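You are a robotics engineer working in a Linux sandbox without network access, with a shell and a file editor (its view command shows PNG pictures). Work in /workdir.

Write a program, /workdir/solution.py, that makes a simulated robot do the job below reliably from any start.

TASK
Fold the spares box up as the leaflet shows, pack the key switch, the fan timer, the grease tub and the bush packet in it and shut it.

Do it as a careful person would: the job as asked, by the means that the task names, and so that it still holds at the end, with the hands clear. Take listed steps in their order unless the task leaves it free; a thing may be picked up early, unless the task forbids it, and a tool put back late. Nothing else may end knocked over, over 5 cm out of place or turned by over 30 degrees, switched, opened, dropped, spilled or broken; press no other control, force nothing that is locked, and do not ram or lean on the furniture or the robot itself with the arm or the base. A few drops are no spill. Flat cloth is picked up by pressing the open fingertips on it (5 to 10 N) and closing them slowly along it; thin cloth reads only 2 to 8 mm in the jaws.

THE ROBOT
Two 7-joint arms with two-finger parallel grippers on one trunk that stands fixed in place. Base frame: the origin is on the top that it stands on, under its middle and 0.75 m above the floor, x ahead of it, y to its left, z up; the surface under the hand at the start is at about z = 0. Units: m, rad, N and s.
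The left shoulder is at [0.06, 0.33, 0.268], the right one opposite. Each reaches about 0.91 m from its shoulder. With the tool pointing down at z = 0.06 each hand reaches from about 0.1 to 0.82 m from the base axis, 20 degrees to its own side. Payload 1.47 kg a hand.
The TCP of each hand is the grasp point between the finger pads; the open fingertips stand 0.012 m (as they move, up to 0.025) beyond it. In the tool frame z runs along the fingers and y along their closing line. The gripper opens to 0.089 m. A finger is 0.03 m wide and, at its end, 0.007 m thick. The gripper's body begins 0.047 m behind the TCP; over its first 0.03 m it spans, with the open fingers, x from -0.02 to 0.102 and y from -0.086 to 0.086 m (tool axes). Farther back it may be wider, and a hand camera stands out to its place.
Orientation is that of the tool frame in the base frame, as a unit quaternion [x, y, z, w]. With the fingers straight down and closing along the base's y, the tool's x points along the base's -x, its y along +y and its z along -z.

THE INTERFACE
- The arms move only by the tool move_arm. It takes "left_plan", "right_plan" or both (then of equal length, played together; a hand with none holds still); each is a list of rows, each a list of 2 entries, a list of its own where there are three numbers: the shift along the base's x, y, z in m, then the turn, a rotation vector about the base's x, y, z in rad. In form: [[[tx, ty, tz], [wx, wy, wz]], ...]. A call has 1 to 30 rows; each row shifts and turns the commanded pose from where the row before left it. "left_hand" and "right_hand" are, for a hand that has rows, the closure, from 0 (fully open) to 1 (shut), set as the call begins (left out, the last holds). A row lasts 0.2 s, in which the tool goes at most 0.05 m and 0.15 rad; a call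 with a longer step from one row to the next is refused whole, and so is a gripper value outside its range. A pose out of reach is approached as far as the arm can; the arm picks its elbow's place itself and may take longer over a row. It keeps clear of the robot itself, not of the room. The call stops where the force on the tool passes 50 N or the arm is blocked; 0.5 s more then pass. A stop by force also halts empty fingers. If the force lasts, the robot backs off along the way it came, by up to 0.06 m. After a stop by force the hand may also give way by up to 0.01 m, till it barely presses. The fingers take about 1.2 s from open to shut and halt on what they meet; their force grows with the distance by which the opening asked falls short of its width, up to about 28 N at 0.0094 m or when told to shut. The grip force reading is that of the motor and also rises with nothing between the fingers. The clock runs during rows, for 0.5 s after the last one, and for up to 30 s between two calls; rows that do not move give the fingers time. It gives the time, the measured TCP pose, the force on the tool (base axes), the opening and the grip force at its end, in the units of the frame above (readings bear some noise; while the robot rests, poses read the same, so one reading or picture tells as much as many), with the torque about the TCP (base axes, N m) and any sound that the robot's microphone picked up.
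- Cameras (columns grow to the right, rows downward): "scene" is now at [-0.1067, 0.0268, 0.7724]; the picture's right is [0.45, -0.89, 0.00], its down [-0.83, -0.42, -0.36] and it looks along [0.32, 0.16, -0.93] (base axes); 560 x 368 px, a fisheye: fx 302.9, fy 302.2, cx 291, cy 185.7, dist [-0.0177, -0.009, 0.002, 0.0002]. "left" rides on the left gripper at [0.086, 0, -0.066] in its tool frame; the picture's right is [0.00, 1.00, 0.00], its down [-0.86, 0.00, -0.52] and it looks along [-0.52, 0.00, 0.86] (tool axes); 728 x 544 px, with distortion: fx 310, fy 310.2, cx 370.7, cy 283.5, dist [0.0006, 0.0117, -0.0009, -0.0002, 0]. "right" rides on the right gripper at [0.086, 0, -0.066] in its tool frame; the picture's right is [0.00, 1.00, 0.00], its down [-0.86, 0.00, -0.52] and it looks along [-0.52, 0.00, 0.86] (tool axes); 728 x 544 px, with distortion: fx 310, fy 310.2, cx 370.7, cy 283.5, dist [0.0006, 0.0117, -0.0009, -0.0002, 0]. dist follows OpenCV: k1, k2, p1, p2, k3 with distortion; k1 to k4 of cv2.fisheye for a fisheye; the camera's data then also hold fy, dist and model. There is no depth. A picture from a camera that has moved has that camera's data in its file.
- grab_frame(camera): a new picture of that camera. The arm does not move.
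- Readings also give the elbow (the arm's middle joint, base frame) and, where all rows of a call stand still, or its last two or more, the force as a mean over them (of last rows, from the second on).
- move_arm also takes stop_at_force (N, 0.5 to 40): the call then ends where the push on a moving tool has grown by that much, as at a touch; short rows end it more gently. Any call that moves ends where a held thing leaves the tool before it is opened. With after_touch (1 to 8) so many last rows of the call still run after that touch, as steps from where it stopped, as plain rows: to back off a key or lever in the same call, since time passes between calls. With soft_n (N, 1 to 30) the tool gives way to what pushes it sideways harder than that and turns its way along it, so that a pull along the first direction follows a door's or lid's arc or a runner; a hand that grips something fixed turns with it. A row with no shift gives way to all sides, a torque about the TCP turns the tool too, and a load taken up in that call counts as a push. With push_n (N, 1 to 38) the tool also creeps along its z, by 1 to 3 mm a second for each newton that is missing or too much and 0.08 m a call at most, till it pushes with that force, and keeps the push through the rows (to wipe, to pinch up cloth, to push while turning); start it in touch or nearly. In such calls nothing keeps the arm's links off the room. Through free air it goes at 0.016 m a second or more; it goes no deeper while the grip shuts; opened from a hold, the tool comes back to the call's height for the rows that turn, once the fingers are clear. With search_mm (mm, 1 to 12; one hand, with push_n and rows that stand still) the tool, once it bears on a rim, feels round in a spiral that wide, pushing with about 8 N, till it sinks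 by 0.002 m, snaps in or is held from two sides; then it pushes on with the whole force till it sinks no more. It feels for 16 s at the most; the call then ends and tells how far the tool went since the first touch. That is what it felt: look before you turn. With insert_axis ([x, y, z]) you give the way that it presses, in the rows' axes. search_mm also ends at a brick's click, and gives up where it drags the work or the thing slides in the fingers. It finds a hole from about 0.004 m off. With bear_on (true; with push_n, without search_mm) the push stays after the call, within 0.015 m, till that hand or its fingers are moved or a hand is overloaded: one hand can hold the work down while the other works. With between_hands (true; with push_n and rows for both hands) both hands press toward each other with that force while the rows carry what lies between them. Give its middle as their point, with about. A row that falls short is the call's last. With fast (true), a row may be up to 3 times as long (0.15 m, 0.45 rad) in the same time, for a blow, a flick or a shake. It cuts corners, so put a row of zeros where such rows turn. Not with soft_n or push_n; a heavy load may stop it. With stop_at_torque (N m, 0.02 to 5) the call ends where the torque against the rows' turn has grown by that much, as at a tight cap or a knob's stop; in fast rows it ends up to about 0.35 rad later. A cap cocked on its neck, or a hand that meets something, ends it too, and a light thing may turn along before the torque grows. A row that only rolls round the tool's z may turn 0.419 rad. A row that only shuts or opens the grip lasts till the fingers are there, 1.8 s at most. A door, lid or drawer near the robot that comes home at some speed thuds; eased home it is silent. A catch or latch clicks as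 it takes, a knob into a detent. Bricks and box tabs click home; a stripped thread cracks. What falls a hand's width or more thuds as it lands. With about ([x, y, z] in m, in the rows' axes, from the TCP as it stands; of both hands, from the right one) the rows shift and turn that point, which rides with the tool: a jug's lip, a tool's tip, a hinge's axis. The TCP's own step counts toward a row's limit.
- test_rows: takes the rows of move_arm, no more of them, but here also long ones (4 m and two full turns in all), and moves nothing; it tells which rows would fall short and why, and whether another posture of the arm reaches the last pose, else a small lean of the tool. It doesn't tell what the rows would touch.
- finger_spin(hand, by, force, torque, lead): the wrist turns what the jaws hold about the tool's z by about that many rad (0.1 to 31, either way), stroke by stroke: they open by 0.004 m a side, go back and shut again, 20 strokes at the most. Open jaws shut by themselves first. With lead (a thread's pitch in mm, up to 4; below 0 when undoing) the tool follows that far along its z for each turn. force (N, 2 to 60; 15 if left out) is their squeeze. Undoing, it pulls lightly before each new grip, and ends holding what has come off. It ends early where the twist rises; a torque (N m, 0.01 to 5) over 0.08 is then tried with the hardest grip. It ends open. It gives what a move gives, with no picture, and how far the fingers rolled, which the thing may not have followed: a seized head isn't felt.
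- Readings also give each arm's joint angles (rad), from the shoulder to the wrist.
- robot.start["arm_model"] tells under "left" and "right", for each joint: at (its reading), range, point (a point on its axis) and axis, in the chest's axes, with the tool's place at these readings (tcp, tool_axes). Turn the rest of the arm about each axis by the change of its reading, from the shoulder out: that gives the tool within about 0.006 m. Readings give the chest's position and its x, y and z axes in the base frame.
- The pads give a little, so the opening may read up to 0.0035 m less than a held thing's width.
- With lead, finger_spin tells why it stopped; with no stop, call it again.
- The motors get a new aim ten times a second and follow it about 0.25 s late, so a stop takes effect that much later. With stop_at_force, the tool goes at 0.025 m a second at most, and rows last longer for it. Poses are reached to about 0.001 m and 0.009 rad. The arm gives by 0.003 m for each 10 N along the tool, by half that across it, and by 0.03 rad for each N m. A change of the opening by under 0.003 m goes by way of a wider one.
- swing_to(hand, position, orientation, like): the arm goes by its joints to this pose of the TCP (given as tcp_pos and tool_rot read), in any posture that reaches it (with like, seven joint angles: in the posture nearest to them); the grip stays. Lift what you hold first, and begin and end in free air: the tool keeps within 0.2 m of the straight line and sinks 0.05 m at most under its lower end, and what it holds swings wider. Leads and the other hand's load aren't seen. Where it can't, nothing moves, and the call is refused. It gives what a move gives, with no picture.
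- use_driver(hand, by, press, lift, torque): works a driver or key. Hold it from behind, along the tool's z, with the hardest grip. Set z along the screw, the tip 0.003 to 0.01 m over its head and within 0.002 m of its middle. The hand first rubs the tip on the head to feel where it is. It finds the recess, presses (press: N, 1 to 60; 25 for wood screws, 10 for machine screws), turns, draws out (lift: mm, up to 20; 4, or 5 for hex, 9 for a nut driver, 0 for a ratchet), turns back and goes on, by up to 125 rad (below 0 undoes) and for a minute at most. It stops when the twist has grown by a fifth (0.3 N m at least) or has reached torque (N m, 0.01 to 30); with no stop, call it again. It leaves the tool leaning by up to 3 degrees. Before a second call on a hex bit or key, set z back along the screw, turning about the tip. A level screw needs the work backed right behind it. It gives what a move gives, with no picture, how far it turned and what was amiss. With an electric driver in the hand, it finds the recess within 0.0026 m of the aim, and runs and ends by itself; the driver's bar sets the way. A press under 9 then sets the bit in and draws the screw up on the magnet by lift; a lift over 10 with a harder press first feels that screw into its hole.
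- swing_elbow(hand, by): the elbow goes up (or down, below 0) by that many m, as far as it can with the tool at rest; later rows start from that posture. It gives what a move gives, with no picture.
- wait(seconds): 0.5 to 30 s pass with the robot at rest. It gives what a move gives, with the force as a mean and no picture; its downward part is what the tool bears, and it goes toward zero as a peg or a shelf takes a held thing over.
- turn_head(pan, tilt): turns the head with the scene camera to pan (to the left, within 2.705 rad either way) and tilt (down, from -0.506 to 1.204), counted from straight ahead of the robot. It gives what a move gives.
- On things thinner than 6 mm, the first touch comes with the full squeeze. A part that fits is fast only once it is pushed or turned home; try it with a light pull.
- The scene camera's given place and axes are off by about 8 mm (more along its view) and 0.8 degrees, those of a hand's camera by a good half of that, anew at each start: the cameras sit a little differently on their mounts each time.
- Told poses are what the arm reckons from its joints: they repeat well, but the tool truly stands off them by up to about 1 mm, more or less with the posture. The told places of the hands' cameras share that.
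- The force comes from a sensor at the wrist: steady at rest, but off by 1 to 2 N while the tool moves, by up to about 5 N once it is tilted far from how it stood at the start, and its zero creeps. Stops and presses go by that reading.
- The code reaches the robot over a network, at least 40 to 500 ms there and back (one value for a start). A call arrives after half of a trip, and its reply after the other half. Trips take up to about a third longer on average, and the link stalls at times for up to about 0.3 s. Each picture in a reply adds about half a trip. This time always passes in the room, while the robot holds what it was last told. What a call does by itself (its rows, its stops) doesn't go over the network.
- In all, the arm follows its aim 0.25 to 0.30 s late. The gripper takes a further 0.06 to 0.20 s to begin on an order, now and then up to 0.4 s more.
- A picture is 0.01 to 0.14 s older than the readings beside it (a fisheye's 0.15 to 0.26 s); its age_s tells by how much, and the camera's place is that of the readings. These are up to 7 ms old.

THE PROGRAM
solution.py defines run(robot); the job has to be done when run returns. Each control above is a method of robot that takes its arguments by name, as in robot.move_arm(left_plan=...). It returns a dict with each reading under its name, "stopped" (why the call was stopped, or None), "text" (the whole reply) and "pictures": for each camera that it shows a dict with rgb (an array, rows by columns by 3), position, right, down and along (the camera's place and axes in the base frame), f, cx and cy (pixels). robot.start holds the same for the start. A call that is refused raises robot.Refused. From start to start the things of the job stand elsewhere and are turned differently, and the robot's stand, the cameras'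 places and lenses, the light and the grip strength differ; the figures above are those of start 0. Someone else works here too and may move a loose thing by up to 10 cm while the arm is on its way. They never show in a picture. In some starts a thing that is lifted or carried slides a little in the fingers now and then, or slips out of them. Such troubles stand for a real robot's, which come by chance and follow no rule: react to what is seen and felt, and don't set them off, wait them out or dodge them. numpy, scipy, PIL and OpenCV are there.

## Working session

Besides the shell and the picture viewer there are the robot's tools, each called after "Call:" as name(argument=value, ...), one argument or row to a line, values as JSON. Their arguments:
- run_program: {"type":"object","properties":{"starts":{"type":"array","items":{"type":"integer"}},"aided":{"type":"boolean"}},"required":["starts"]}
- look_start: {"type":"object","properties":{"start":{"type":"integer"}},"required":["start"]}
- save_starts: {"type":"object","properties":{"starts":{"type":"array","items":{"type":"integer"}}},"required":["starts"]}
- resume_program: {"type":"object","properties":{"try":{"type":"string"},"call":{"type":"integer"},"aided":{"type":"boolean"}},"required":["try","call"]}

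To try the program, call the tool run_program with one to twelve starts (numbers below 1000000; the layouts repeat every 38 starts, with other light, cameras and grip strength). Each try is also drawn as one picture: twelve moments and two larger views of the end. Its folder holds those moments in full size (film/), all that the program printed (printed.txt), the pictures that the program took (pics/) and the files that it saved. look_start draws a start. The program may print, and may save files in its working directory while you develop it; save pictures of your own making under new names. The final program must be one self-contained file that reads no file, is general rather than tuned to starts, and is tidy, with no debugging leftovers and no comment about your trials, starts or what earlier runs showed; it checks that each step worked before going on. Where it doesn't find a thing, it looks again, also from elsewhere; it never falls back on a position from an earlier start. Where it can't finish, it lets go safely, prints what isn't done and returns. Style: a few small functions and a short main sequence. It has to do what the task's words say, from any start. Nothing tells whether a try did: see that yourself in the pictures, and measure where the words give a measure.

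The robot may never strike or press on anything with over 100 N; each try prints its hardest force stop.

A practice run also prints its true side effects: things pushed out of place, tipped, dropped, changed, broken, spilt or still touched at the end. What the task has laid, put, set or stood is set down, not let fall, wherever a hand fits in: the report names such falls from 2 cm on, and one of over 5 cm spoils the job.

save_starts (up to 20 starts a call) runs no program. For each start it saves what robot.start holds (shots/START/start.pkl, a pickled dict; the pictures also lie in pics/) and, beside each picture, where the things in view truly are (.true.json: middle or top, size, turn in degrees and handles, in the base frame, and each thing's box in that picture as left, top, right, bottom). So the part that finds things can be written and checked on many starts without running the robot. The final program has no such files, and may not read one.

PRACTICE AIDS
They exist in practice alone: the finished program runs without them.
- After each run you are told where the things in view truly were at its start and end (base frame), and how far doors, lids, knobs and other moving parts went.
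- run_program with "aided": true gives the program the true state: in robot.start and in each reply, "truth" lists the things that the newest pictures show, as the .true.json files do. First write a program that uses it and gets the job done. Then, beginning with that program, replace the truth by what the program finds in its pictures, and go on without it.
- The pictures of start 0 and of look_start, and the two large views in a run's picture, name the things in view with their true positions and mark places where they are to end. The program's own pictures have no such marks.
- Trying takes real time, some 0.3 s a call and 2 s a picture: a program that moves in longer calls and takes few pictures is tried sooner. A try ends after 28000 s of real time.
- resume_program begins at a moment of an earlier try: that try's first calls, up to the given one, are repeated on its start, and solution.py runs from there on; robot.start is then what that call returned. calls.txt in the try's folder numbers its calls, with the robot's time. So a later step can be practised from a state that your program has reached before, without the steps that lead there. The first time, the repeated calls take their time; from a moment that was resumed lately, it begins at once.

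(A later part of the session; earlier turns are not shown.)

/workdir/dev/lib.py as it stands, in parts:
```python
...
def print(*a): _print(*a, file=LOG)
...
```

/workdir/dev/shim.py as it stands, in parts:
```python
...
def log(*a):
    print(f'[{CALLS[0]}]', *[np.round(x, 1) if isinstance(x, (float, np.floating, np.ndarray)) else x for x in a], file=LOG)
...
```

```bash
cd /workdir && sed -n '/^PANELS/,/^$/p' src/20_vision.py; grep -n "^CARD" src/*.py; for s in 0 1 5 7 10 13 15 23 27 29 31 34; do echo "--- $s: $(sed -n '/== front wall/,/far wing\|NOT DONE/p' runs/046_start$s/log.txt | grep -E "==|pried|lifted|rolled|edge|click" | sed -E 's/^\[[0-9]+\] +//; s/ +/ /g; s/front wall t=[0-9]+//' | tr '\n' ';' | cut -c1-900)"; done
```

```text
PANELS = {
    'base': (None, 0, 0, across([(86.5, -71.5), (86.5, 71.5)])),
    **paired('side', 'base', 0, 86.5, [(86.5, -69), (131, -69), (131, 69), (86.5, 69)]),
    **paired('front ear', 'side', 90, 68, [(89, 68), (129, 68), (129, 106.5), (119, 126.3), (89, 126.3)]),
    **paired('back ear', 'side', -90, 68, [(89, -120.3), (119, -120.3), (129, -100.5), (129, -68), (89, -68)]),
    'front wall': ('base', 90, 71.5, across([(88, 71.5), (88, 117)])),
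    'wall top': ('front wall', 90, 117, across([(88, 117), (84, 124)])),
    'inner wall': ('wall top', 90, 124, across([(83.5, 124), (80.3, 166), (63, 166), (61, 169), (32, 169), (30, 166)])),
    'back wall': ('base', -90, 71.5, across([(88, -117), (88, -71.5)])),
    'lid': ('back wall', -90, 117, across([(82, -249.5), (82, -117)])),
    **paired('wing', 'lid', 0, 82, [(82, -242), (118.4, -228), (118.4, -162), (109, -146), (99, -133), (82, -123)]),
    'tuck': ('lid', -90, 249.5, across([(65.3, -285.5), (76.3, -249.5)])),
}
CARD = 3.0
ANGLES = range(1, 100, 8)
LID_STATES = [{'back wall': wall, 'lid': lid} for wall in ANGLES for lid in ANGLES]

src/20_vision.py:31:CARD = 3.0
--- 0: == ;edge 0.4 [0.1 0.1] [1.6 8.1 1.2] 3.5 1.6 [0. 0.];lifted 12 [ 8.1 -1.2] -0.0;lifted 21 [ 7.4 -1.9] -0.8;lifted 27 [ 7.9 -2.2] -1.8;lifted 30 [ 7.5 -2. ] -2.3;lifted 33 [0.6 0.1] -5.9;pried 0.6;edge 0.4 [0.1 0. ] [1.6 8. 1.5] 3.8 1.6 [0. 0.];lifted 12 [ 8. -1.1] -0.3;lifted 21 [ 7.8 -1.8] -0.9;lifted 27 [ 8.1 -1.5] -1.6;lifted 30 [ 6.2 -1.6] -2.6;lifted 33 [0. 0.1] -6.3;pried 0.4;rolled [ 0.6 -0.1 0.3];== ;edge 0.4 [-0.1 0. ] [1.4 7.6 1.3] 4.1 1.6 [0. 0.];lifted 12 [ 8.3 -1. ] -0.3;lifted 21 [ 8.4 -1.8] -1.1;lifted 27 [ 8.7 -1.9] -2.1;lifted 30 [ 7.9 -1.7] -3.1;lifted 33 [ 0.4 -0. ] -7.0;pried -0.1;edge 0.4 [-0.5 0.1] [1.2 8.2 1. ] 3.8 1.3 [0. 0.];lifted 12 [ 9.1 -1. ] -0.4;lifted 21 [ 6.8 -1.4] -1.6;lifted 27 [ 8.3 -2. ] -2.9;lifted 30 [ 7.7 -1.9] -3.7;lifted 33 [ 4.9 -2.1] -5.1;lifted 36 [ 5.7 -1.4] -7.0;lifted 39 [ 4.7 -1.5] -8.9;lifted 45 [ 2.8 -2.4] -11.0;lifted 51 [ 2.2 -2.4] -12
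--- 1: == ;edge 0.4 [2.7 0.1] [-0.3 9.8 1.4] 2.3 -0.6 [0. 0.];lifted 12 [ 8.3 -0.7] -0.2;lifted 21 [ 9.2 -1.3] -1.1;lifted 27 [ 6.1 -2. ] -1.2;lifted 30 [ 7.3 -2.1] -1.7;lifted 33 [ 7.5 -1.7] -2.7;lifted 36 [ 5.8 -1.7] -3.8;lifted 39 [ 5.2 -1.7] -4.7;lifted 45 [ 1.9 -2. ] -6.2;lifted 51 [ 3. -1.4] -8.3;lifted 63 [ 2.4 -1.7] -10.7;pried 10.0;rolled [-0.3 -1.3 4. ];> heard: click, click;== far wing t=532;
--- 5: == ;edge 0.5 [-0.2 -0.1] [0.7 8.1 2. ] 4.5 1.4 [0. 0.];lifted 12 [ 8.1 -0.5] -0.5;lifted 21 [ 7.8 -1.6] -1.5;lifted 27 [ 8.4 -1.8] -2.2;lifted 30 [ 8.5 -1.4] -3.0;lifted 33 [ 7.2 -1.7] -3.6;lifted 36 [ 6.2 -1.8] -4.9;lifted 39 [ 5. -1.4] -6.0;lifted 45 [ 3.7 -1.5] -8.1;lifted 51 [ 2.9 -1.7] -9.6;lifted 63 [ 1.5 -1.7] -11.0;pried 8.9;rolled [-1.4 2.1 6.9];> heard: click, click;== far wing t=475;
--- 7: == ;edge 0.0 [ 0.1 -0.1] [0.6 7.4 0.7] 3.3 0.4 [0. 0.];lifted 12 [ 6.9 -0.5] -0.2;lifted 21 [ 7.5 -1.4] -0.9;lifted 27 [ 7.3 -1.7] -1.8;lifted 30 [0.5 0.4] -5.2;pried 0.6;edge 0.0 [-0.4 0.2] [0.5 7.5 2.4] 3.8 0.5 [0. 0.];lifted 12 [ 8.1 -1.1] -0.1;lifted 21 [ 8.3 -1.1] -0.6;lifted 27 [ 7. -1.4] -2.1;lifted 30 [0.3 0.2] -4.5;pried 0.6;rolled [-0.7 -0.1 0.7];== ;edge -0.0 [0.1 0.2] [0.7 8.5 0.8] 3.2 0.8 [0. 0.];lifted 12 [ 7.1 -0.7] -0.3;lifted 21 [ 8.3 -1.2] -1.3;lifted 27 [ 9.3 -1.3] -2.2;lifted 30 [0.2 0.4] -5.1;pried 0.6;edge -0.0 [-0.2 0.9] [0.6 7. 0.4] 3.2 1.2 [0. 0.];lifted 12 [ 7.9 -0.5] -0.3;lifted 21 [ 7.5 -0.8] -1.0;lifted 27 [ 7. -1.1] -1.9;lifted 30 [-0. 0.2] -5.3;pried 0.6;rolled [-1. -0.3 0.4];== ;edge -0.0 [-0.3 -0. ] [ 0.5 11.6 3.8] 4.8 0.4 [0. 0.];lifted 12 [10. -1.] -0.4;lifted 21 [10.4 -1.3] -1.5;lifted 27 [ 7.9 -1.7] -1.9;lifted 30 [ 8.2 -1.4] -3.2;lifted 33 [-0.1 -0.2
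--- 10: == ;edge 0.6 [-0.9 -0. ] [-0.7 6.7 2. ] 4.4 1.5 [0. 0.];lifted 12 [ 6.7 -0.9] -0.3;lifted 21 [ 9.8 -1.5] -1.1;lifted 27 [ 8.4 -1.8] -1.7;lifted 30 [ 7.4 -2.1] -2.2;lifted 33 [ 6.9 -2. ] -2.7;lifted 36 [ 6.3 -1.6] -4.4;lifted 39 [ 4.8 -2. ] -5.3;lifted 45 [ 3.5 -1.7] -8.0;lifted 51 [ 2.9 -1.9] -9.3;lifted 63 [ 2.2 -2.1] -11.2;pried 8.3;rolled [-0.6 1. 5.5];> heard: click, click;== far wing t=485;
--- 13: == ;edge 0.3 [1.7 0.1] [0. 6.7 2.9] 2.5 -1.0 [0. 0.];lifted 12 [ 8.4 -1.7] -0.3;lifted 21 [ 7.5 -2. ] -0.6;lifted 27 [ 6.9 -2.6] -1.4;lifted 30 [-0.1 -0.7] -4.8;pried 0.3;edge 0.3 [ 2.3 -0. ] [0.2 6.6 2.6] 2.9 -1.6 [0. 0.];lifted 12 [10. -1.9] -0.7;lifted 21 [ 9.1 -2.2] -1.0;lifted 27 [ 7.2 -2.5] -1.7;lifted 30 [ 0.2 -0.6] -4.5;pried 0.8;rolled [-0.7 0.4 -0.3];== ;edge 0.2 [ 2.4 -0. ] [-2.5 10.6 4.1] 2.7 -1.4 [0. 0.];lifted 12 [10. -1.7] -0.4;lifted 21 [ 8.3 -2.3] -1.0;lifted 27 [ 7.8 -2.6] -1.7;lifted 30 [ 8.7 -2.5] -2.3;lifted 33 [ 6.3 -3. ] -2.7;lifted 36 [ 6.7 -2.4] -4.4;lifted 39 [ 5.7 -2.4] -6.0;lifted 45 [ 3.3 -2.9] -8.3;lifted 51 [ 2.7 -2.8] -9.8;lifted 63 [ 2.1 -2.7] -11.7;pried 7.9;rolled [-0.4 -0.4 4.1];== ;rolled [ 0.9 30.7 8.8];== ;rolled [-0.9 1.5 0.4];
--- 15: == ;edge -0.1 [-1. -0.] [0.6 7.6 2.1] 5.2 1.1 [0. 0.];lifted 12 [ 6.6 -0.8] -0.5;lifted 21 [ 7.8 -1.3] -1.6;lifted 27 [ 8.2 -1.6] -2.5;lifted 30 [ 7.9 -1.5] -3.3;lifted 33 [ 7. -1.3] -4.0;lifted 36 [ 5.1 -1.7] -4.4;lifted 39 [ 5.1 -1.2] -6.5;lifted 45 [ 3.1 -1.7] -8.7;lifted 51 [ 2.2 -1.8] -10.1;lifted 63 [ 2.4 -1.7] -11.1;pried 9.3;rolled [-1. 0.9 5.4];> heard: click, click;== far wing t=490;
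--- 23: == ;edge 0.4 [1. 0.5] [1.5 7. 0.3] 3.9 1.2 [0. 0.];lifted 12 [ 7.5 -1. ] -0.3;lifted 21 [ 8.6 -1.4] -1.0;lifted 27 [ 7.3 -1.8] -1.7;lifted 30 [ 6.4 -1.5] -2.4;lifted 33 [0.4 0.4] -5.5;pried 0.7;edge 0.4 [ 0.3 -0.1] [1.1 7.9 2.2] 3.0 1.1 [0. 0.];lifted 12 [ 6.9 -0.8] 0.1;lifted 21 [ 7.5 -1.5] -0.6;lifted 27 [ 7.8 -1.9] -1.1;lifted 30 [ 7.9 -1.9] -1.9;lifted 33 [ 7.4 -2. ] -2.0;lifted 36 [ 6.8 -1.6] -3.0;lifted 39 [ 6.2 -2. ] -3.6;lifted 45 [ 4.7 -1.7] -4.8;lifted 51 [ 4.6 -2. ] -6.7;lifted 63 [ 3.3 -2.3] -8.2;pried 12.3;rolled [-0.7 0.3 5.2];> heard: click, click;== far wing t=483;
--- 27: == ;edge 0.9 [ 0.4 -0.1] [0.2 7.4 1.2] 3.4 1.9 [0. 0.];lifted 12 [ 7.4 -1.1] -0.5;lifted 21 [ 7.9 -1.8] -1.0;lifted 27 [ 7.9 -2. ] -2.0;lifted 30 [ 8.1 -1.9] -2.6;lifted 33 [ 7.6 -1.6] -2.6;lifted 36 [ 6.7 -1.9] -3.6;lifted 39 [ 6.9 -1.8] -4.8;lifted 45 [ 4. -2.3] -6.4;lifted 51 [ 3.4 -2.4] -7.9;lifted 63 [ 2.9 -2. ] -9.6;pried 11.3;rolled [-0.1 -0.1 4.2];> heard: click, click;== far wing t=603;
--- 29: == ;edge 0.2 [-0.6 0.2] [1.3 8.3 3.4] 4.2 0.6 [0. 0.];lifted 12 [ 7.3 -1.4] -0.4;lifted 21 [ 7.5 -1.9] -1.2;lifted 27 [ 7.1 -2.5] -2.2;lifted 30 [ 8.9 -2.2] -2.7;lifted 33 [ 7.4 -2.2] -3.3;lifted 36 [ 5.8 -2.3] -3.7;lifted 39 [ 4.8 -2.1] -5.6;lifted 45 [ 4.2 -2.2] -7.5;lifted 51 [ 2.5 -2.2] -8.7;lifted 63 [ 1.6 -2.2] -10.4;pried 10.1;rolled [-0.1 0.2 5.1];> heard: click, click;== far wing t=536;
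--- 31: == ;edge 0.3 [ 0.9 -0. ] [-0.6 7.6 3. ] 3.8 1.1 [0. 0.];lifted 12 [ 7.2 -1.1] -0.5;lifted 21 [ 7.4 -1.9] -1.2;lifted 27 [ 8.1 -2.1] -2.0;lifted 30 [ 7.9 -2.3] -2.6;lifted 33 [-0.2 -0.1] -5.9;pried 0.3;edge 0.3 [ 0.5 -0. ] [1.2 9.6 2.5] 4.1 1.1 [0. 0.];lifted 12 [ 8.4 -1.1] -0.6;lifted 21 [ 8.7 -1.2] -1.8;lifted 27 [ 7.4 -1.6] -2.5;lifted 30 [ 7.8 -1.6] -3.0;lifted 33 [ 6.5 -1.9] -3.6;lifted 36 [ 6.5 -1.6] -5.2;lifted 39 [ 5.1 -1.8] -5.9;lifted 45 [ 3.7 -2.1] -8.0;lifted 51 [ 2.8 -2.1] -9.5;lifted 63 [ 2.2 -2. ] -11.3;pried 9.6;rolled [-0.6 0.9 5.6];> heard: click, click;== far wing t=487;
--- 34: == ;edge 0.5 [-0.7 -0.1] [1.4 6.9 1. ] 3.5 0.8 [0. 0.];lifted 12 [ 8.2 -1.7] -0.4;lifted 21 [ 7.8 -2.1] -1.0;lifted 27 [ 7.4 -2.5] -1.6;lifted 30 [ 6.8 -2.3] -2.4;lifted 33 [-0.3 -0.1] -6.3;pried 0.7;edge 0.5 [-1.1 -0.2] [-0.6 7.7 3.2] 4.7 0.7 [0. 0.];lifted 12 [ 7.2 -1.5] -0.1;lifted 21 [ 9. -2.] -1.0;lifted 27 [ 8.1 -2.7] -2.1;lifted 30 [ 7.8 -2.5] -2.2;lifted 33 [ 7.3 -2.2] -3.1;lifted 36 [-0.2 -0.7] -6.6;pried 0.5;rolled [0.3 0.1 0. ];== ;edge 0.5 [-0.7 -0.3] [0.2 7.8 0.6] 4.5 1.2 [0. 0.];lifted 12 [ 7.6 -1. ] -0.5;lifted 21 [ 7.4 -1.9] -1.7;lifted 27 [ 8.2 -1.9] -3.3;lifted 30 [ 6.9 -2.2] -3.5;lifted 33 [ 7.1 -2.1] -5.1;lifted 36 [ 5.5 -1.4] -6.7;lifted 39 [ 4.9 -1.8] -8.2;lifted 45 [ 3.4 -2.1] -10.5;lifted 51 [ 2.5 -2.3] -12.3;lifted 63 [ 2.5 -2.2] -12.1;pried 9.1;rolled [-0.1 0.1 5.2];> heard: click, click;== far wing t=586;
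```

```bash
cd /workdir && for s in 4; do echo "--- $s"; sed -n '/== front wall/,/far wing\|NOT DONE/p' runs/047_start$s/log.txt | tail -42 | cut -c1-170; done; cat dev/e16.py
```

```text
--- 4
[398] lifted 12 [ 1.6 -0.3] -3.1
[399] lifted 21 [ 2.1 -0.6] -4.9
[400] lifted 27 [ 1.7 -1. ] -6.9
[401] lifted 33 [ 0.8 -1.3] -8.8
[402] lifted 39 [ 1.5 -1.7] -11.0
[403] lifted 48 [ 0.7 -1.6] -10.4
[404] lifted 63 [ 0.5 -1.6] -10.5
[406]   pried FW=15 WT=21 IW=2
[408] rolled [-1.5 -1.2  5.6]
[409] topped [ 0.9 -0.5  2.3] 49.4
[420] down [ 0.9 -1.8  6.3] 31.3 8.9
[421] pinch 31.3 [ 1.5 -1.8  6.8]
[422]   > stopped in row 4 (left hand): the held thing left the tool; the commanded pose is now the measured one
[424] down [-0.5  1.   6.5] 32.8 8.1
[425] pinch 32.0 [-3.2 -1.2 10.8]
[427]   > stopped in row 4 (left hand): the held thing left the tool; the commanded pose is now the measured one
[428] down [-0.2  1.6  8.3] 32.0 8.2
[429] pinch 31.0 [-1.9 -4.4 12.3]
[430]   > stopped in row 3 (left hand): the held thing left the tool; the commanded pose is now the measured one
[432]   > stopped in row 4 (left hand): the held thing left the tool; the commanded pose is now the measured one
[433] down [-1.9  1.1 11. ] 32.4 8.2
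[434] pinch 31.7 [-3.8 -5.  12.8]
[436]   > stopped in row 4 (left hand): the held thing left the tool; the commanded pose is now the measured one
[437] down [-3.2 -2.  11.4] 33.1 8.0
[438] pinch 32.0 [-4.  -3.5 14.2]
[440]   > stopped in row 4 (left hand): the held thing left the tool; the commanded pose is now the measured one
[441] down [-1.4 -2.2 10.3] 33.1 7.9
[442] pinch 33.8 [-2.1 -3.7 11.3]
[450] seated [-0.4  0.2 -0.2] 39.2
[453] seated [ 0.6 -0.6  6.6] 43.3
[456] seated [-7.7 -0.5  7.1] 41.2
[460] down [0.1 0.2 0.8] 28.1 6.3
[461] pinch 0.0 [-0.7 -0.1 -0.2]
[469] seated [-0.8 -0.2 -0.2] 39.7
[472] seated [-0.1  3.2  9.1] 42.9
[475] seated [-7.1 -0.2  6.5] 40.4
[479] down [-0.7 -0.4 -0.1] 28.1 5.8
[480] pinch 0.0 [-0.7 -0.6  0.1]
[488] seated [-0.6 -0.4  0. ] 39.8
[491] seated [-0.5 -1.   8.8] 43.2
[494] seated [-6.1 -0.5  5.5] 41.3
[496] NOT DONE the front wall could not be locked
VAR = {(0.3917, 0.2477): {'wing': 148, 'tuck': 140, 'curl': 3.5}, (0.0681, 0.7307): {'wing': 142, 'tuck': 140, 'curl': 2.5}, (0.4592, 0.3411): {'wing': 136, 'tuck': 140, 'curl': 3.5}, (0.3974, 0.5022): {'wing': 148, 'tuck': 130, 'curl': 2.5}, (0.3763, 0.2694): {'wing': 142, 'tuck': 130, 'curl': 3.5}, (0.0676, 0.7303): {'wing': 136, 'tuck': 130, 'curl': 2.5}, (0.4492, 0.1121): {'wing': 148, 'tuck': 140, 'curl': 3.5}, (0.4555, 0.4819): {'wing': 142, 'tuck': 140, 'curl': 2.5}, (0.3998, 0.2911): {'wing': 136, 'tuck': 140, 'curl': 3.5}, (0.2738, 0.1679): {'wing': 148, 'tuck': 130, 'curl': 2.5}, (0.1862, 0.7099): {'wing': 142, 'tuck': 130, 'curl': 3.5}, (0.4168, 0.388): {'wing': 136, 'tuck': 130, 'curl': 2.5}}
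V = {}
def go(bench):
    p = bench.arms.reply['left_tcp_pos']
    V.update(VAR[min(VAR, key=lambda k: abs(k[0] - p[0]) + abs(k[1] - p[1]))]); log('== variant', *V.values())
    try:
        prepare(bench); fold_box(bench)
        fold(bench, 'lid', shut_lid, 94, 172, ['back wall']); log('DONE')
        bench.arms.robot.wait(seconds=20); snap(bench.arms, LEFT)
    except Unfinished as trouble:
        log('NOT DONE', trouble)
```

```bash
cd /workdir && cat > /tmp/fw.py <<'E'
import json,sys,re
for s in sys.argv[2:]:
    d=f'runs/{sys.argv[1]}_start{s}'
    L=open(d+'/log.txt').read().split('\n')
    first=[int(re.match(r'\[(\d+)\]',l).group(1)) for l in L if '== front wall' in l][0]
    calls=[int(re.match(r'\[(\d+)\]',l).group(1)) for l in L if 'pried' in l]
    last=[int(re.match(r'\[(\d+)\]',l).group(1)) for l in L if '== far wing' in l] or [9999]
    out=[]
    for l in open(d+'/raw.txt'):
        r=json.loads(l)
        if r['call'] in calls and first<r['call']<last[0]:
            T={t['name'].replace('spares box ',''):t for t in r.get('truth') or []}
            out.append('('+','.join(f"{T[n]['now']:.1f}" if n in T else '?' for n in ('front wall','wall top','inner wall'))+')')
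    print(s,*out)
E
python3 /tmp/fw.py 046 0 1 5 7 10 13 15 23 27 29 31 34; python3 /tmp/fw.py 047 1 2 3 4 6 9
```

```text
0 (0.6,-0.0,-0.9) (0.4,0.5,-1.0) (-0.1,3.1,-1.5) (8.9,23.2,-0.2)
1 (10.0,20.0,-0.2)
5 (8.9,20.1,-0.4)
7 (0.6,-0.7,-0.6) (0.6,-0.7,-0.6) (0.6,-0.7,-0.6) (0.6,-0.7,-0.6) (-0.1,3.8,-1.6) (9.2,23.4,-0.2)
10 (8.3,20.2,-0.4)
13 (0.3,-0.5,-0.3) (0.8,-0.5,-0.5) (7.9,21.3,-0.6)
15 (9.3,19.4,-0.2)
23 (0.7,-0.7,-0.5) (12.3,14.9,-0.1)
27 (11.3,17.1,-0.2)
29 (10.1,18.5,-0.3)
31 (0.3,1.7,-1.5) (9.6,20.5,-0.2)
34 (0.7,-0.7,-0.7) (0.5,2.4,-1.5) (9.1,21.7,-0.2)
1 (-0.1,18.0,2.3) (0.2,18.0,2.4) (0.0,18.2,2.6) (14.9,18.6,2.4)
2 (0.0,4.5,20.0) (0.0,4.7,20.2) (0.0,4.7,20.2) (0.1,4.6,20.2) (-0.1,4.8,21.6) (0.1,4.8,21.7) (14.8,4.6,21.4)
3 (-0.1,2.9,22.8) (-0.1,3.4,23.6) (-0.1,3.3,23.5) (-0.0,3.3,23.5) (-0.0,3.1,23.8) (-0.0,3.3,23.9) (0.0,3.2,23.9) (14.2,2.9,23.6)
4 (0.0,18.4,2.4) (-0.1,18.5,2.6) (-0.0,18.5,2.6) (-0.1,18.5,2.6) (-0.0,20.9,2.5) (0.2,20.8,2.5) (0.0,20.8,2.4) (0.0,20.8,2.5) (0.1,21.0,2.7) (-0.1,20.7,2.3) (0.2,20.7,2.4) (0.1,20.7,2.3) (-0.0,21.7,2.7) (15.1,21.3,2.3)
6 (-0.1,1.1,25.4) (0.0,1.3,25.5) (-0.1,1.5,25.6) (-0.1,1.5,25.6) (-0.0,1.2,25.4) (0.0,1.3,25.5) (-0.0,1.5,25.5) (-0.0,1.4,25.5) (-0.0,1.2,25.4) (0.0,1.3,25.5) (-0.1,1.4,25.5) (-0.0,1.3,25.5) (-0.0,1.3,25.5) (-0.0,1.5,25.5) (11.6,0.6,25.1)
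9 (-0.1,2.1,20.6) (-0.0,2.4,20.8) (-0.1,2.3,20.8) (-0.1,2.3,20.8) (0.0,2.3,22.1) (-0.0,2.4,22.2) (-0.0,2.4,22.2) (-0.0,2.4,22.2) (-0.1,2.5,23.4) (0.0,2.6,23.5) (0.2,2.3,23.3) (-0.1,2.7,23.5) (0.0,2.6,23.5) (0.0,2.5,23.5) (0.2,2.5,23.4) (-0.0,2.5,23.5)
```

```bash
cd /workdir && cat dev/raw.py | head -30; sed -n '/== front wall/,$p' runs/047_start4/log.txt | grep -E "fit|edge|==" | tail -8 | cut -c1-170; python3 dev/raw.py 047_start4 406 426 left; grep -E "fit|edge|down|pinch" runs/047_start13/log.txt | sed -n '/edge 0.. \[.*1[0-9]\.. /,+8p' | tail -12 | cut -c1-150
```

```text
import sys,json,numpy as np
np.set_printoptions(precision=1,suppress=True,linewidth=200)
run,a,b=sys.argv[1],int(sys.argv[2]),int(sys.argv[3])
for l in open(f'/workdir/runs/{run}/raw.txt'):
    r=json.loads(l)
    if a<=r['call']<=b and 'left_tcp_pos' in r:
        print(r['call'],r['name'],r['opts'],r['clock'],(r.get('stopped') or '')[:30])
        for h in sys.argv[4:] or ('left','right'): print('   ',h,np.array(r[h+'_tcp_pos'])*1000,np.array(r[h+'_contact_force']),round(r[h+'_width']*1000,1),np.round(r[h+'_joint angles'],2).tolist())
[337] edge 0.6 [-7.9  5.9] [0.3 5.  3.1]
[346] edge 0.6 [-1.   4.1] [1.  6.9 3.2]
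[355] edge 0.6 [-0.2  3.7] [0.5 9.2 4.5]
[364] edge 0.6 [-0.5  4.1] [0.1 9.7 4.5]
[372]   fit q=89 [303.5 202.7  -3.7] err [-1.5 -1.3  0.3] FS=82/83 NS=82/82 FFE=96/96 NFE=90/91 FBE=94/94 NBE=89/88 WT=0/21 IW=0/2
[372] == front wall t=613
[386] edge 0.4 [-6.4  6.1] [0.7 5.5 3.3]
[397] edge 0.4 [-1.4  5.2] [1.  7.5 3.5]
407 move_arm {} 663.0 
    left [309.1 290.8 110.7] [-0.5  1.6  0. ] 0.0 [0.12, -0.61, 0.04, 2.94, 0.04, 0.81, 1.63]
408 move_arm {} 666.0 
    left [307.1 247.5  80.5] [-1.5 -1.2  5.6] 0.0 [0.2, -0.47, 0.14, 2.96, 0.12, 0.65, 1.74]
409 move_arm {'stop_at_force': 7} 667.7 stopped in row 5 (left hand): 
    left [307.6 250.4  73.4] [ 0.9 -0.5  2.3] 0.0 [0.19, -0.44, 0.14, 2.96, 0.11, 0.62, 1.74]
410 move_arm {} 670.9 
    left [305.4 238.7  73.5] [ 1.2 -0.4  2.5] 0.0 [0.46, -0.43, -0.13, 2.96, -0.1, 0.61, 0.37]
411 move_arm {'left_hand': 0.8426966292134832} 672.1 
    left [305.8 245.3  74.7] [ 0.  -1.2  3.1] 14.0 [0.45, -0.45, -0.14, 2.97, -0.11, 0.62, 0.35]
412 move_arm {'left_hand': 0.6629213483146068} 673.3 
    left [306.7 253.4  75. ] [ 0.3 -1.1  3.6] 31.0 [0.43, -0.46, -0.15, 2.97, -0.13, 0.62, 0.32]
413 move_arm {'left_hand': 0.4943820224719101} 674.5 
    left [307.2 259.6  73. ] [ 0.5 -0.5  3.5] 45.7 [0.41, -0.46, -0.16, 2.98, -0.14, 0.61, 0.31]
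414 move_arm {'left_hand': 0.348314606741573} 675.7 
    left [306.9 266.6  71. ] [-0.4  0.3  3.9] 58.3 [0.39, -0.46, -0.18, 2.99, -0.15, 0.61, 0.29]
415 move_arm {'left_hand': 0.348314606741573} 676.9 
    left [307.4 266.9  63.4] [-1.6  1.3  5.4] 58.7 [0.39, -0.42, -0.18, 2.99, -0.15, 0.57, 0.29]
416 move_arm {'left_hand': 0.5056179775280899} 678.1 
    left [307.2 260.9  64.3] [-2.8  4.6  9.5] 46.4 [0.41, -0.42, -0.16, 2.98, -0.14, 0.57, 0.31]
417 move_arm {'left_hand': 0.5730337078651686} 679.6 
    left [308.5 259.4  58.3] [-0.4  0.8  6.8] 40.0 [0.42, -0.38, -0.18, 2.98, -0.13, 0.54, 0.3]
418 move_arm {'left_hand': 0.6292134831460674} 681.3 
    left [309.6 259.7  53.2] [-1.4 -5.5 12.1] 36.7 [0.41, -0.36, -0.17, 2.99, -0.13, 0.5, 0.3]
419 move_arm {'left_hand': 0.6853932584269663} 683.1 
    left [310.5 262.1  47.9] [-1.4 -6.6 12.3] 32.0 [0.41, -0.33, -0.18, 2.99, -0.13, 0.47, 0.28]
420 move_arm {} 685.0 
    left [309.3 261.6  32.9] [ 0.9 -1.8  6.3] 31.3 [0.41, -0.26, -0.18, 3.0, -0.13, 0.39, 0.29]
421 move_arm {'left_hand': 1.0} 688.0 
    left [309.4 269.4  33.2] [ 1.5 -1.8  6.8] 31.3 [0.39, -0.27, -0.2, 3.01, -0.14, 0.39, 0.26]
422 move_arm {'left_hand': 0.6853932584269663} 689.3 stopped in row 4 (left hand): 
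    left [307.3 265.6  41. ] [-1.  -0.9  3.6] 33.1 [0.4, -0.31, -0.18, 3.0, -0.13, 0.45, 0.28]
423 move_arm {'left_hand': 0.6853932584269663} 690.3 
    left [308.2 263.8  41.8] [-1.4  0.   2.3] 33.1 [0.4, -0.31, -0.18, 3.0, -0.13, 0.45, 0.28]
424 move_arm {} 692.3 
    left [308.8 261.8  32.1] [-0.5  1.   6.5] 32.8 [0.42, -0.26, -0.18, 3.0, -0.12, 0.39, 0.28]
425 move_arm {'left_hand': 1.0} 695.3 
    left [309.5 269.   32.8] [-3.2 -1.2 10.8] 32.0 [0.4, -0.26, -0.2, 3.0, -0.12, 0.4, 0.25]
426 move_arm {'left_hand': 0.6853932584269663} 696.7 
    left [308.9 263.7  42.7] [1.8 0.3 1.6] 31.3 [0.4, -0.31, -0.18, 2.99, -0.13, 0.46, 0.29]
[265]   fit q=96 [319.6 215.6  -0.2] err [-0.4 -0.4 -0.2] FS=88/89 NS=89/89 FFE=90/90 NFE=90/90 FBE=102/97 NBE=86/88 FW=91/89 WT=90/87 IW=90/92
[268] pinch 9.7 [-0.7  0.6 -0.2]
[274]   fit q=96 [305.6 178.7   0.1] err [-0.4 -0.3  0.1] FS=88/89 NS=89/89 FFE=90/90 NFE=90/90 FBE=102/97 NBE=86/88 FW=90/89 WT=90/86 IW=90/93
[325] edge 0.5 [ 0.6 -0.3] [  0.4 -13.4   3.4]
[339]   fit q=96 [349.8 189.7  -0.7] err [-0.2 -0.3  0.3] FS=88/89 NS=89/89 FFE=90/90 NFE=90/90 FBE=102 NBE=86/88 FW=90/89 WT=90/86 IW=90/93 FW=87/88 
[353] edge 0.5 [-1.4  0. ] [-10.5  -0.3   2. ]
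[368]   fit q=90 [350.  190.6  -0.4] err [ 0.  -0.4  0.6] FS=89/89 NS=88/89 FFE=90/90 NFE=90/90 FBE=102 NBE=86/88 FW=89/89 WT=90/86 IW=90/93 FW=87/88 
[378] tuck pinch 3.2 [ 0.1 -0.6  0.5]
[390]   fit q=87 [350.7 191.   -0.5] err [ 0.7 -0.   0.5] FS=89/89 NS=88/89 FFE=90/90 NFE=90/90 FBE=102 NBE=86 FW=90/89 WT=90/86 IW=90/93 BW=17 L=2/3 
[410]   fit q=86 [348.8 190.8  -0.1] err [-0.2 -0.2 -0.1] FS=89 NS=88 FFE=90/90 NFE=90/90 FBE=102 NBE=86 FW=90/89 WT=90/86 IW=90/93 BW=45/43 L=2/5 FW=
[420] down [312. 584.  14. -45.   0.   0.] 14.6 [-0.5  0.9 -0.5]
[433]   fit q=85 [344.7 191.1   0.1] err [-0.3  0.1  0.1] FS=88 NS=89 FFE=90/90 NFE=90/90 FBE=102 NBE=86 FW=90/89 WT=90/86 IW=90/93 BW=45/42 L=2/5 FW=
```

```bash
cd /workdir && sed -n '/== near side/,/== near back ear/p' runs/047_start2/log.txt | cut -c1-150; for s in 29 1 4; do echo "-- $s"; sed -n '/== near back ear/,/== far front ear/p' runs/047_start$s/log.txt | grep -v "==\|pinch" | sed -E 's/FS=.*NS=([0-9\/]+).*FBE=([-0-9\/]+)/NS=\1 FBE=\2/' | cut -c1-130; done;  sed -n 1,22p runs/047_start11/log.txt | cut -c1-170
```

```text
[97] == near side t=163
[97] carry [ 325. -180.    0.] 14.8
[100] pinch 2.9 [-0.1  0.  -0.2]
[106]   fit q=99 [ 323.4 -179.2   -0.4] err [-0.6 -0.2 -0.4] FS=84/85 FFE=-11/-10 FBE=-11/-10
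[112] pressed [-3.7  5.1 24.1] [ 360.1 -129.2    4.8   69.5   14.6    2.7]
[113] bear [-5.9  9.2 35.3] [ 360.2 -129.4    4.6   69.5   14.6    2.6]
[114]   > stopped in row 6 (right hand): the force on the tool passed its limit at 50 N (the readings are from after the stop); the commanded pose is 
[120] edge 0.7 [-14.   -0.1] [-5.2 -0.7  4.5]
[121] lifted 12 [ 2.1 -1.8] -11.8
[122] lifted 27 [ 3.5 -3.3] -12.8
[123] lifted 63 [-0.1  0.4] -13.8
[124]   pried
[129] held 147.7 [ 0.  -0.2  0.1]
[134] scan 350 [551 564 590 595 582 560 529 370 340 355 352 353 321]
[134]   fit q=88 [ 348.9 -181.4    0.4] err [-0.1 -0.4 -0.6] FS=85/84 NS=31 FFE=-10/-10 NFE=-30/0 FBE=-10/-10 NBE=-29
[134] == near side t=227
[134] carry [ 325. -180.    0.] 14.8
[137] pinch 2.9 [-0.3  0.2 -0.2]
[143]   fit q=86 [ 324.7 -179.3   -0.2] err [-1.3 -0.3 -0.2] FS=84/85 NS=42 FFE=-11/-10 NFE=-22 FBE=-11/-10 NBE=-22
[149] pressed [-3.   3.7 23.4] [ 360.5 -129.3    4.8   69.5   14.8    2.9]
[150] bear [-6.   9.5 35.4] [ 361.  -129.4    4.6   69.6   14.7    2.6]
[156] held 147.8 [ 0.3 -0.1 -0.1]
[161] scan 356 [553 567 594 598 596 568 528 520 354 338 358 361 360]
[161]   fit q=78 [ 324.1 -178.8   -0.2] err [-0.9 -0.8 -0.2] FS=84/85 NS=23/0 FFE=-10/-10 NFE=-28/0 FBE=-10/-10 NBE=-29
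[161] == near side t=276
[167] pressed [-4.8  6.2 24.7] [ 360.1 -130.3    5.    69.6   14.5    2.8]
[168] bear [-5.7 10.5 35.6] [ 360.2 -130.4    4.8   69.7   14.4    2.7]
[174] held 150.3 [ 0.1 -0.1  0.2]
[179] scan 353 [559 571 596 595 594 568 525 515 351 336 354 356 352]
[179]   fit q=81 [ 323.8 -179.4   -0.4] err [-0.2 -0.4 -0.4] FS=84/85 NS=13/0 FFE=-10/-10 NFE=-28/0 FBE=-10/-10 NBE=-30
[179] == near side t=312
[185] pressed [-4.   4.8 25.2] [ 359.  -130.     4.7   70.    14.5    2.7]
[186] bear [-5.8  9.8 35.3] [ 359.3 -130.1    4.4   70.1   14.5    2.3]
[193] edge 0.6 [-4.8  0.1] [-13.2   0.1   2.5]
[194] lifted 12 [10.2 -3.7] -3.1
[195] lifted 27 [11.6 -5.9] -3.8
[196] lifted 63 [24.4 -9.3] -2.8
[197]   pried
[202] held 154.3 [-4.3 -2.8  9.2]
[207] scan 605 [335 337 338 340 342 341 340 345 352 366 600 603 394]
[207]   fit q=95 [ 327.6 -180.7    0.6] err [-0.4 -0.7 -0.4] FS=84/84 NS=85/85 FFE=-10/-10 NFE=-13/-12 FBE=-10/-10 NBE=-12/-12
[207] == near back ear t=362
-- 29
[186] ear [0.7 0.9 0. ] [21.3 11.6] False
[192]   fit q=89 [ 263.9 -187.2   -9.7] err [-0.1  0.8  0.3] NS=83/83 FBE=-10/-10 NBE=-24
[197] ear [0.1 0.6 0.3] [20.5 12.6] False
[204]   fit q=89 [ 262.7 -184.3  -10.1] err [ 0.7  0.7 -0.1] NS=83/83 FBE=-10/-10 NBE=-20
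[209] ear [ 0.2  0.6 -0.3] [19.8 13.4] False
[215]   fit q=89 [ 261.2 -181.9  -10.3] err [0.2 0.1 0.7] NS=83/83 FBE=-10/-10 NBE=-22
[220] ear [0.2 0.7 0.2] [19.2 13.9] False
[226]   fit q=89 [ 259.6 -179.8  -10.6] err [0.6 0.2 0.4] NS=83/83 FBE=-10/-10 NBE=100
[231] ear [-1.1 -0.5 -0.6] [ 0. -5.] False
[237]   fit q=89 [ 259.  -179.   -10.3] err [0.  0.  0.7] NS=83/83 FBE=96/99 NBE=100
-- 1
[150] ear [  4.2 -11.3   0.5] [  0. -20.] True
[156]   fit q=98 [325.3 197.9  -2. ] err [ 0.3 -1.1  0. ] NS=83/82 FBE=-12/-11 NBE=84/84
[161] ear [  4.4 -13.2   1.9] [  0. -22.] True
[167]   fit q=98 [324.5 203.7  -3.4] err [ 0.5 -1.3 -0.4] NS=82/82 FBE=-12/-11 NBE=88/89
[172] ear [-0.9 -0.1 -0.1] [ 0. -5.] False
[178]   fit q=97 [325.6 203.7  -3. ] err [ 0.6 -1.3 -0. ] NS=82/82 FBE=28/96 NBE=88/88
[183] ear [-0.9  0.1  0.1] [ 0. -5.] False
[189]   fit q=99 [326.  203.6  -2.5] err [ 1.  -1.4 -0.5] NS=82/82 FBE=100/102 NBE=88/88
-- 4
[173] ear [  3.4 -14.7  -0.2] [  0. -24.] True
[179]   fit q=98 [308.5 198.1  -2. ] err [-1.5  0.1  0. ] NS=81/80 FBE=-11/-11 NBE=84/85
[184] ear [  3.5 -16.9  -1.5] [  0. -26.] True
[190]   fit q=98 [306.2 204.1  -3.9] err [-1.8  0.1  0.1] NS=81/80 FBE=-11/-11 NBE=88/89
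[195] ear [-1.6  0.1  0.3] [ 0. -5.] False
[201]   fit q=98 [305.1 205.5  -3.9] err [-0.9  0.5  0.1] NS=81/80 FBE=94/95 NBE=88/89
[18] survey [168. -68.  63.] [167. -67.  62.] [308. 312.  44.]
[18] slide [280. -30.   0.] [100  95] [  35 -255] 49 [280. -30.   0.] 9.5
[22]   fit q=89 [164.7 -59.6  61.1] err [-2.3  7.4 -0.9]
[25] press 3.0 3.7 [-1.8  0.9  5.8] [-2.3 -1.   6. ]
[27]   > stopped in row 12 (left hand): the force on the tool passed its limit at 50 N (the readings are from after the stop); the commanded pose is now the measured one
[27] slid [-0.9  0.9  2.3] [-1.3 -0.5  3.1]
[30]   fit q=5 [293.9 -18.6  -2.9] err [113.9  38.4 -42.9]
[30]   fit q=87 [178.4 -50.8  39.8] err [-1.6  6.2 -0.2]
[30] slide [280. -30.   0.] [ 45 138] [  35 -255] 49 [280. -30.   0.] 9.5
[34]   fit q=88 [178.3 -50.2  39.8] err [-1.7  6.8 -0.2]
[37] press 3.3 3.6 [-0.4  1.6  4.3] [-2.7 -0.5  6.1]
[40] slid [-2.  -0.2  4.6] [-3.5  0.1  7.4]
[43]   fit q=14 [263.6 -40.7   7.7] err [28.6 11.3 -9.3]
[43]   fit q=100 [234.5 -46.2  16. ] err [-0.5  5.8 -1. ]
[43] slide [280. -30.   0.] [-45 138] [  88 -195] 49 [280. -30.   0.] -4.0
[47]   fit q=99 [233.5 -45.4  16. ] err [-1.5  6.6 -1. ]
[50] press 3.0 3.4 [-1.3  2.4  6.6] [-2.8 -0.2  5.9]
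[53] slid [-1.4  2.   4.8] [-2.1  0.4  3.6]
[56]   fit q=98 [259.3 -41.3   7.1] err [-0.7  5.7 -0.9]
[56] slide [280. -30.   0.] [-45 138] [  88 -195] 49 [280. -30.   0.] -3.1
[59]   fit q=98 [259.2 -41.3   7.1] err [-0.8  5.7 -0.9]
[62] press 3.0 3.5 [-1.5  2.2  6.8] [-2.8  0.   6.4]
```

```bash
cd /workdir && sed -n '/^def ear_angle/,/^$/p;/^def likeliest_folds/,/^$/p' src/2*.py; ls runs/047_start29/pics | grep -E "^(19[0-9]|20[0-9])" | head; python3 dev/raw.py 047_start2 113 116 right | cut -c1-120; cat dev/mont.py | head -20
```

```text
def ear_angle(views, box, folds, name):
    """The angle at which the views show the dark cut edge along the top of an ear."""
    edge = np.array([point for point, outward in zip(*RIMS[name]) if outward[0] * np.sign(point[0]) > 0.5])

def likeliest_folds(views, box, folds, trials):
    """The folds as expected, unless one of the trials suits the views clearly better."""
    def merit(trial):
        matches = [match for view in views for match in match_outline(view, box, trial, 4).values()]
        return sum(np.sum(shown * (2 * found - 1)) for _, shown, found, _, _ in matches)

113 move_arm {'push_n': 32.795412773975265, 'bear_on': True} 190.6 
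    right [ 169.5 -138.1   29.5] [ 0.   0.1 -0.1] 0.0 [1.23, -0.4, -0.27, 3.12, -0.25, 0.42, -1.93]
114 move_arm {'stop_at_force': 2.0} 192.2 stopped in row 6 (right hand):
    right [ 168.9 -137.6   24.7] [-0.3 -0.5  1.7] 0.0 [1.23, -0.36, -0.27, 3.12, -0.25, 0.39, -1.92]
115 move_arm {} 193.9 
    right [ 178.6 -138.7   24.7] [-0.1  0.1  0.5] 0.0 [1.21, -0.35, -0.29, 3.1, -0.26, 0.39, -1.96]
116 move_arm {} 195.0 
    right [ 182.  -139.1   24.6] [-3.2 -0.1  1.3] 0.0 [1.21, -0.34, -0.3, 3.1, -0.26, 0.39, -1.97]
import sys
from PIL import Image, ImageDraw
def mont(files, out, cols=2, rot=0, scale=1.0, crop=None):
    ims=[Image.open(f).convert('RGB') for f in files]
    if crop: ims=[i.crop(crop) for i in ims]
    if rot: ims=[i.rotate(rot) for i in ims]
    ims=[i.resize((int(i.width*scale),int(i.height*scale)),Image.LANCZOS) for i in ims]
    w=max(i.width for i in ims); h=max(i.height for i in ims)
    W=Image.new('RGB',(w*cols,h*((len(ims)+cols-1)//cols)))
    for k,i in enumerate(ims):
        ImageDraw.Draw(i).text((3,3),files[k].split('/')[-1],fill=(255,255,0))
        W.paste(i,((k%cols)*w,(k//cols)*h))
    W.save(out)
if __name__=='__main__':
    mont(sys.argv[5:],sys.argv[1],int(sys.argv[2]),int(sys.argv[3]),float(sys.argv[4]))
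```

```bash
cd /workdir && cat src/20_vision.py | sed -n 1,202p | sed -n '35,202p'
```

```text
def ramp(values, low, high):
    return np.clip((values - low) / (high - low), 0, 1)


def rim(outline, spacing):
    """Points along an anticlockwise outline, with their outward normals."""
    points, normals = [], []
    for a, b in zip(np.array(outline), np.roll(outline, -1, 0)):
        length = np.linalg.norm(b - a)
        count = int(length / spacing) + 1
        points += [a + (b - a) * (i + 0.5) / count for i in range(count)]
        normals += [turned((b - a) / length, -90)] * count
    return np.array(points), np.array(normals)


RIMS = {name: rim(panel[3], 4) for name, panel in PANELS.items()}


def panel_frames(box, folds):
    """For each panel the matrix that takes (x, y, off its middle plane, 1) to the base frame."""
    frames = {None: np.eye(4)}
    frames[None][:2, :2], frames[None][:3, 3] = turned(np.eye(2), -box[2]), [*box[:2], CARD / 2]
    for name, (parent, outward, hinge, _) in PANELS.items():
        out, bend = np.append(unit(outward), 0), np.eye(4)
        bend[:3, :3] = cv2.Rodrigues(np.array([out[1], -out[0], 0]) * np.radians(folds.get(name, 0.0)))[0]
        bend[:3, 3] = hinge * (out - bend[:3, :3] @ out)
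        frames[name] = frames[parent] @ bend
    return frames


def on_panel(frame, xy, off=0.0):
    return np.asarray(xy, float) @ frame[:3, :2].T + off * frame[:3, 2] + frame[:3, 3]


class View:
    """A picture with its camera; mount corrects the camera's told place (mm) and axes (degrees)."""

    def __init__(self, picture, mount, name=None):
        self.name, self.camera, self.mount = name, picture, mount
        self.eye = 1000 * np.array(picture['position'])
        self.rgb = cv2.GaussianBlur(picture['rgb'].astype(np.float32), (0, 0), 0.7)
        red, green, blue = np.log(self.rgb + 8).transpose(2, 0, 1)
        tint = np.dstack([red - blue, 2 * green - red - blue])
        self.light = self.rgb.max(2)
        greys = tint[(np.abs(tint).max(2) < 0.25) & (self.light > 90)]
        self.tint = tint - np.median(np.vstack([greys, np.zeros((500, 2), np.float32)]), 0)
        self.colour = np.linalg.norm(self.tint, axis=2)
        self.lines = ramp(self.light / (cv2.morphologyEx(self.light, cv2.MORPH_CLOSE, np.ones((9, 9))) + 1), 0.92, 0.6)
        self.white = ramp(self.colour, 0.42, 0.22) * ramp(self.light, 40, 60)
        self.wood = ramp(self.tint[..., 0], 0.22, 0.42) * (np.abs(self.tint[..., 1]) < 0.4)
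        self.green = ramp(self.tint[..., 1], 0.25, 0.45) * (np.abs(self.tint[..., 0] + 0.25) < 0.45)

    def project(self, points):
        camera, k = self.camera, self.camera['dist']
        axes = cv2.Rodrigues(np.radians(self.mount[3:]))[0] @ [camera['right'], camera['down'], camera['along']]
        x, y, z = np.moveaxis((points - self.eye) @ axes.T + self.mount[:3], -1, 0)
        if camera['model'] == 'fisheye':
            angle = np.arctan2(np.hypot(x, y), z)
            scale = angle * np.polyval([*k[::-1], 1], angle ** 2) / (np.hypot(x, y) + 1e-9)
            x, y = x * scale, y * scale
        else:
            x, y = np.clip([x, y] / np.maximum(z, 1), -2, 2)
            r2 = x * x + y * y
            scale = np.polyval([k[4], k[1], k[0], 1], r2) + 2 * (k[2] * y + k[3] * x)
            x, y = x * scale + k[3] * r2, y * scale + k[2] * r2
        return np.stack([camera['f'] * x + camera['cx'], camera['fy'] * y + camera['cy']], -1)

    def cover(self, polygons):
        mask = np.zeros(self.light.shape, np.float32)
        for polygon in polygons:
            cv2.fillPoly(mask, [np.round(16 * self.project(polygon)).astype(np.int32)], 1, shift=4)
        return mask


def sample(image, pixels):
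    return cv2.remap(image, np.float32(pixels).reshape(len(pixels), -1, 2), None, cv2.INTER_LINEAR)


def find_edges(view, pixels, normals, reach):
    """Along each normal, the place where white card gives way to a colour, and whether there is one."""
    lines = pixels[:, None] + np.arange(-reach - 3, reach + 4)[:, None] * normals[:, None]
    white, colour, rgb = (sample(image, lines) for image in (view.white, view.colour, view.rgb))
    rise = colour[:, 5:-1] + colour[:, 6:] - colour[:, :-6] - colour[:, 1:-5]
    score = white[:, :-6] * white[:, 1:-5] * ramp(rise, 0.15, 0.6)
    step = ramp(colour[:, 4:-2] - colour[:, 2:-4], -0.5, 0.5)
    best = np.argmax(score * step * (1 - 0.4 * np.abs(np.linspace(-1, 1, 2 * reach + 1))), 1)
    index = np.arange(len(pixels))
    window = rgb[index[:, None], best[:, None] + np.arange(7)]
    window -= window[:, -1:].copy()
    share = np.einsum('ijk,ik->ij', window, window[:, 0]) / (np.sum(window[:, 0] ** 2, 1)[:, None] + 1)
    offset = best - reach - 3.5 + np.clip(share, 0, 1).sum(1)
    return pixels + offset[:, None] * normals, score[index, best] > 0.3


def match_outline(view, box, folds, reach):
    """Pairs the box's expected silhouette with the picture's edges, but not on faces that the table tints."""
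    frames = panel_frames(box, folds)
    faces = {name: CARD / 2 * np.sign((view.eye - frames[name][:3, 3]) @ frames[name][:3, 2]) for name in PANELS}
    outlines = {name: on_panel(frames[name], PANELS[name][3], faces[name]) for name in PANELS}
    tinted = [name for name in PANELS if faces[name] < 0 and frames[name][2, 2] > -0.3]
    cover, matches = view.cover(outlines.values()) + view.cover(map(outlines.get, tinted)), {}
    for name, (points, outward) in RIMS.items():
        pixels, along, beyond = (view.project(on_panel(frames[name], p, faces[name]))
                                 for p in (points, points + turned(outward, 90), points + outward))
        normals = turned(along - pixels, 90) / (np.linalg.norm(along - pixels, axis=1)[:, None] + 1e-9)
        normals *= np.sign(np.sum(normals * (beyond - pixels), 1))[:, None]
        inside, *outside = sample(cover, pixels[:, None] + np.array([[-3], [3], [6]]) * normals[:, None]).T
        shown = (np.abs(inside - 1) < 0.1) & (sum(outside) < 0.1) & (sample(view.light, pixels)[:, 0] > 35)
        edges, found = find_edges(view, pixels, normals, reach)
        matches[name] = (faces[name], shown, found, edges, normals)
    return matches


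def fit_box(views, box, folds, slack):
    """Fits the box's place and folds and, within slack, the mounts; also gives the share of the outline that fits."""
    names, mounts = [name for name in folds if folds[name]], {view.name: view.mount for view in views}
    start = np.concatenate([box, [folds[name] for name in names], *mounts.values()])
    spread = np.array([50, 50, 15] + [4] * len(names) + ([slack] * 3 + [slack / 10] * 3) * len(mounts))

    def unpack(values):
        fitted = dict(zip(mounts, values[3 + len(names):].reshape(-1, 6)))
        for view in views:
            view.mount = fitted[view.name]
        return values[:3], {**folds, **dict(zip(names, values[3:]))}

    def misses(values):
        frames, gaps = panel_frames(*unpack(values)), []
        for view, matches in zip(views, pairings):
            points = np.vstack([on_panel(frames[name], RIMS[name][0], matches[name][0]) for name in PANELS])
            shown, found, edges, normals = (np.concatenate([m[i] for m in matches.values()]) for i in (1, 2, 3, 4))
            gaps.append(np.where(found, np.sum((edges - view.project(points)) * normals, 1), 99)[shown])
        return np.concatenate(gaps)

    values = start
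    for reach in (22, 14, 8, 4, 4):
        pairings = [match_outline(view, *unpack(values), reach) for view in views]
        slopes = np.transpose([misses(values + 0.01 * step) - misses(values) for step in np.diag(spread)]) / 0.01
        for scale in (reach / 2, reach / 4, reach / 5):
            gaps = misses(values)
            weighted = slopes.T / (1 + (gaps / scale) ** 2) ** 2 / 4
            values = values - spread * np.linalg.solve(weighted @ slopes + np.eye(len(spread)),
                                                       weighted @ gaps + (values - start) / spread)
    gaps = misses(values)
    return *unpack(values), np.sum(np.abs(gaps) < 2) / max(len(gaps), 80)


def ear_angle(views, box, folds, name):
    """The angle at which the views show the dark cut edge along the top of an ear."""
    edge = np.array([point for point, outward in zip(*RIMS[name]) if outward[0] * np.sign(point[0]) > 0.5])

    def merit(angle):
        points = on_panel(panel_frames(box, {**folds, name: angle})[name], edge)
        return sum(sample(view.lines, view.project(points))[:, 0] @ (np.abs(edge[:, 1]) - 68) for view in views)

    return max(range(-30, 116, 2), key=merit)


def likeliest_folds(views, box, folds, trials):
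    """The folds as expected, unless one of the trials suits the views clearly better."""
    def merit(trial):
        matches = [match for view in views for match in match_outline(view, box, trial, 4).values()]
        return sum(np.sum(shown * (2 * found - 1)) for _, shown, found, _, _ in matches)

    trials = [{**folds, **trial} for trial in trials]
    merits = np.array([merit(trial) for trial in trials])
    log('scan', merit(folds), merits if len(merits) < 20 else merits.max())
    return trials[merits.argmax()] if merits.max() > merit(folds) + 10 else folds
```

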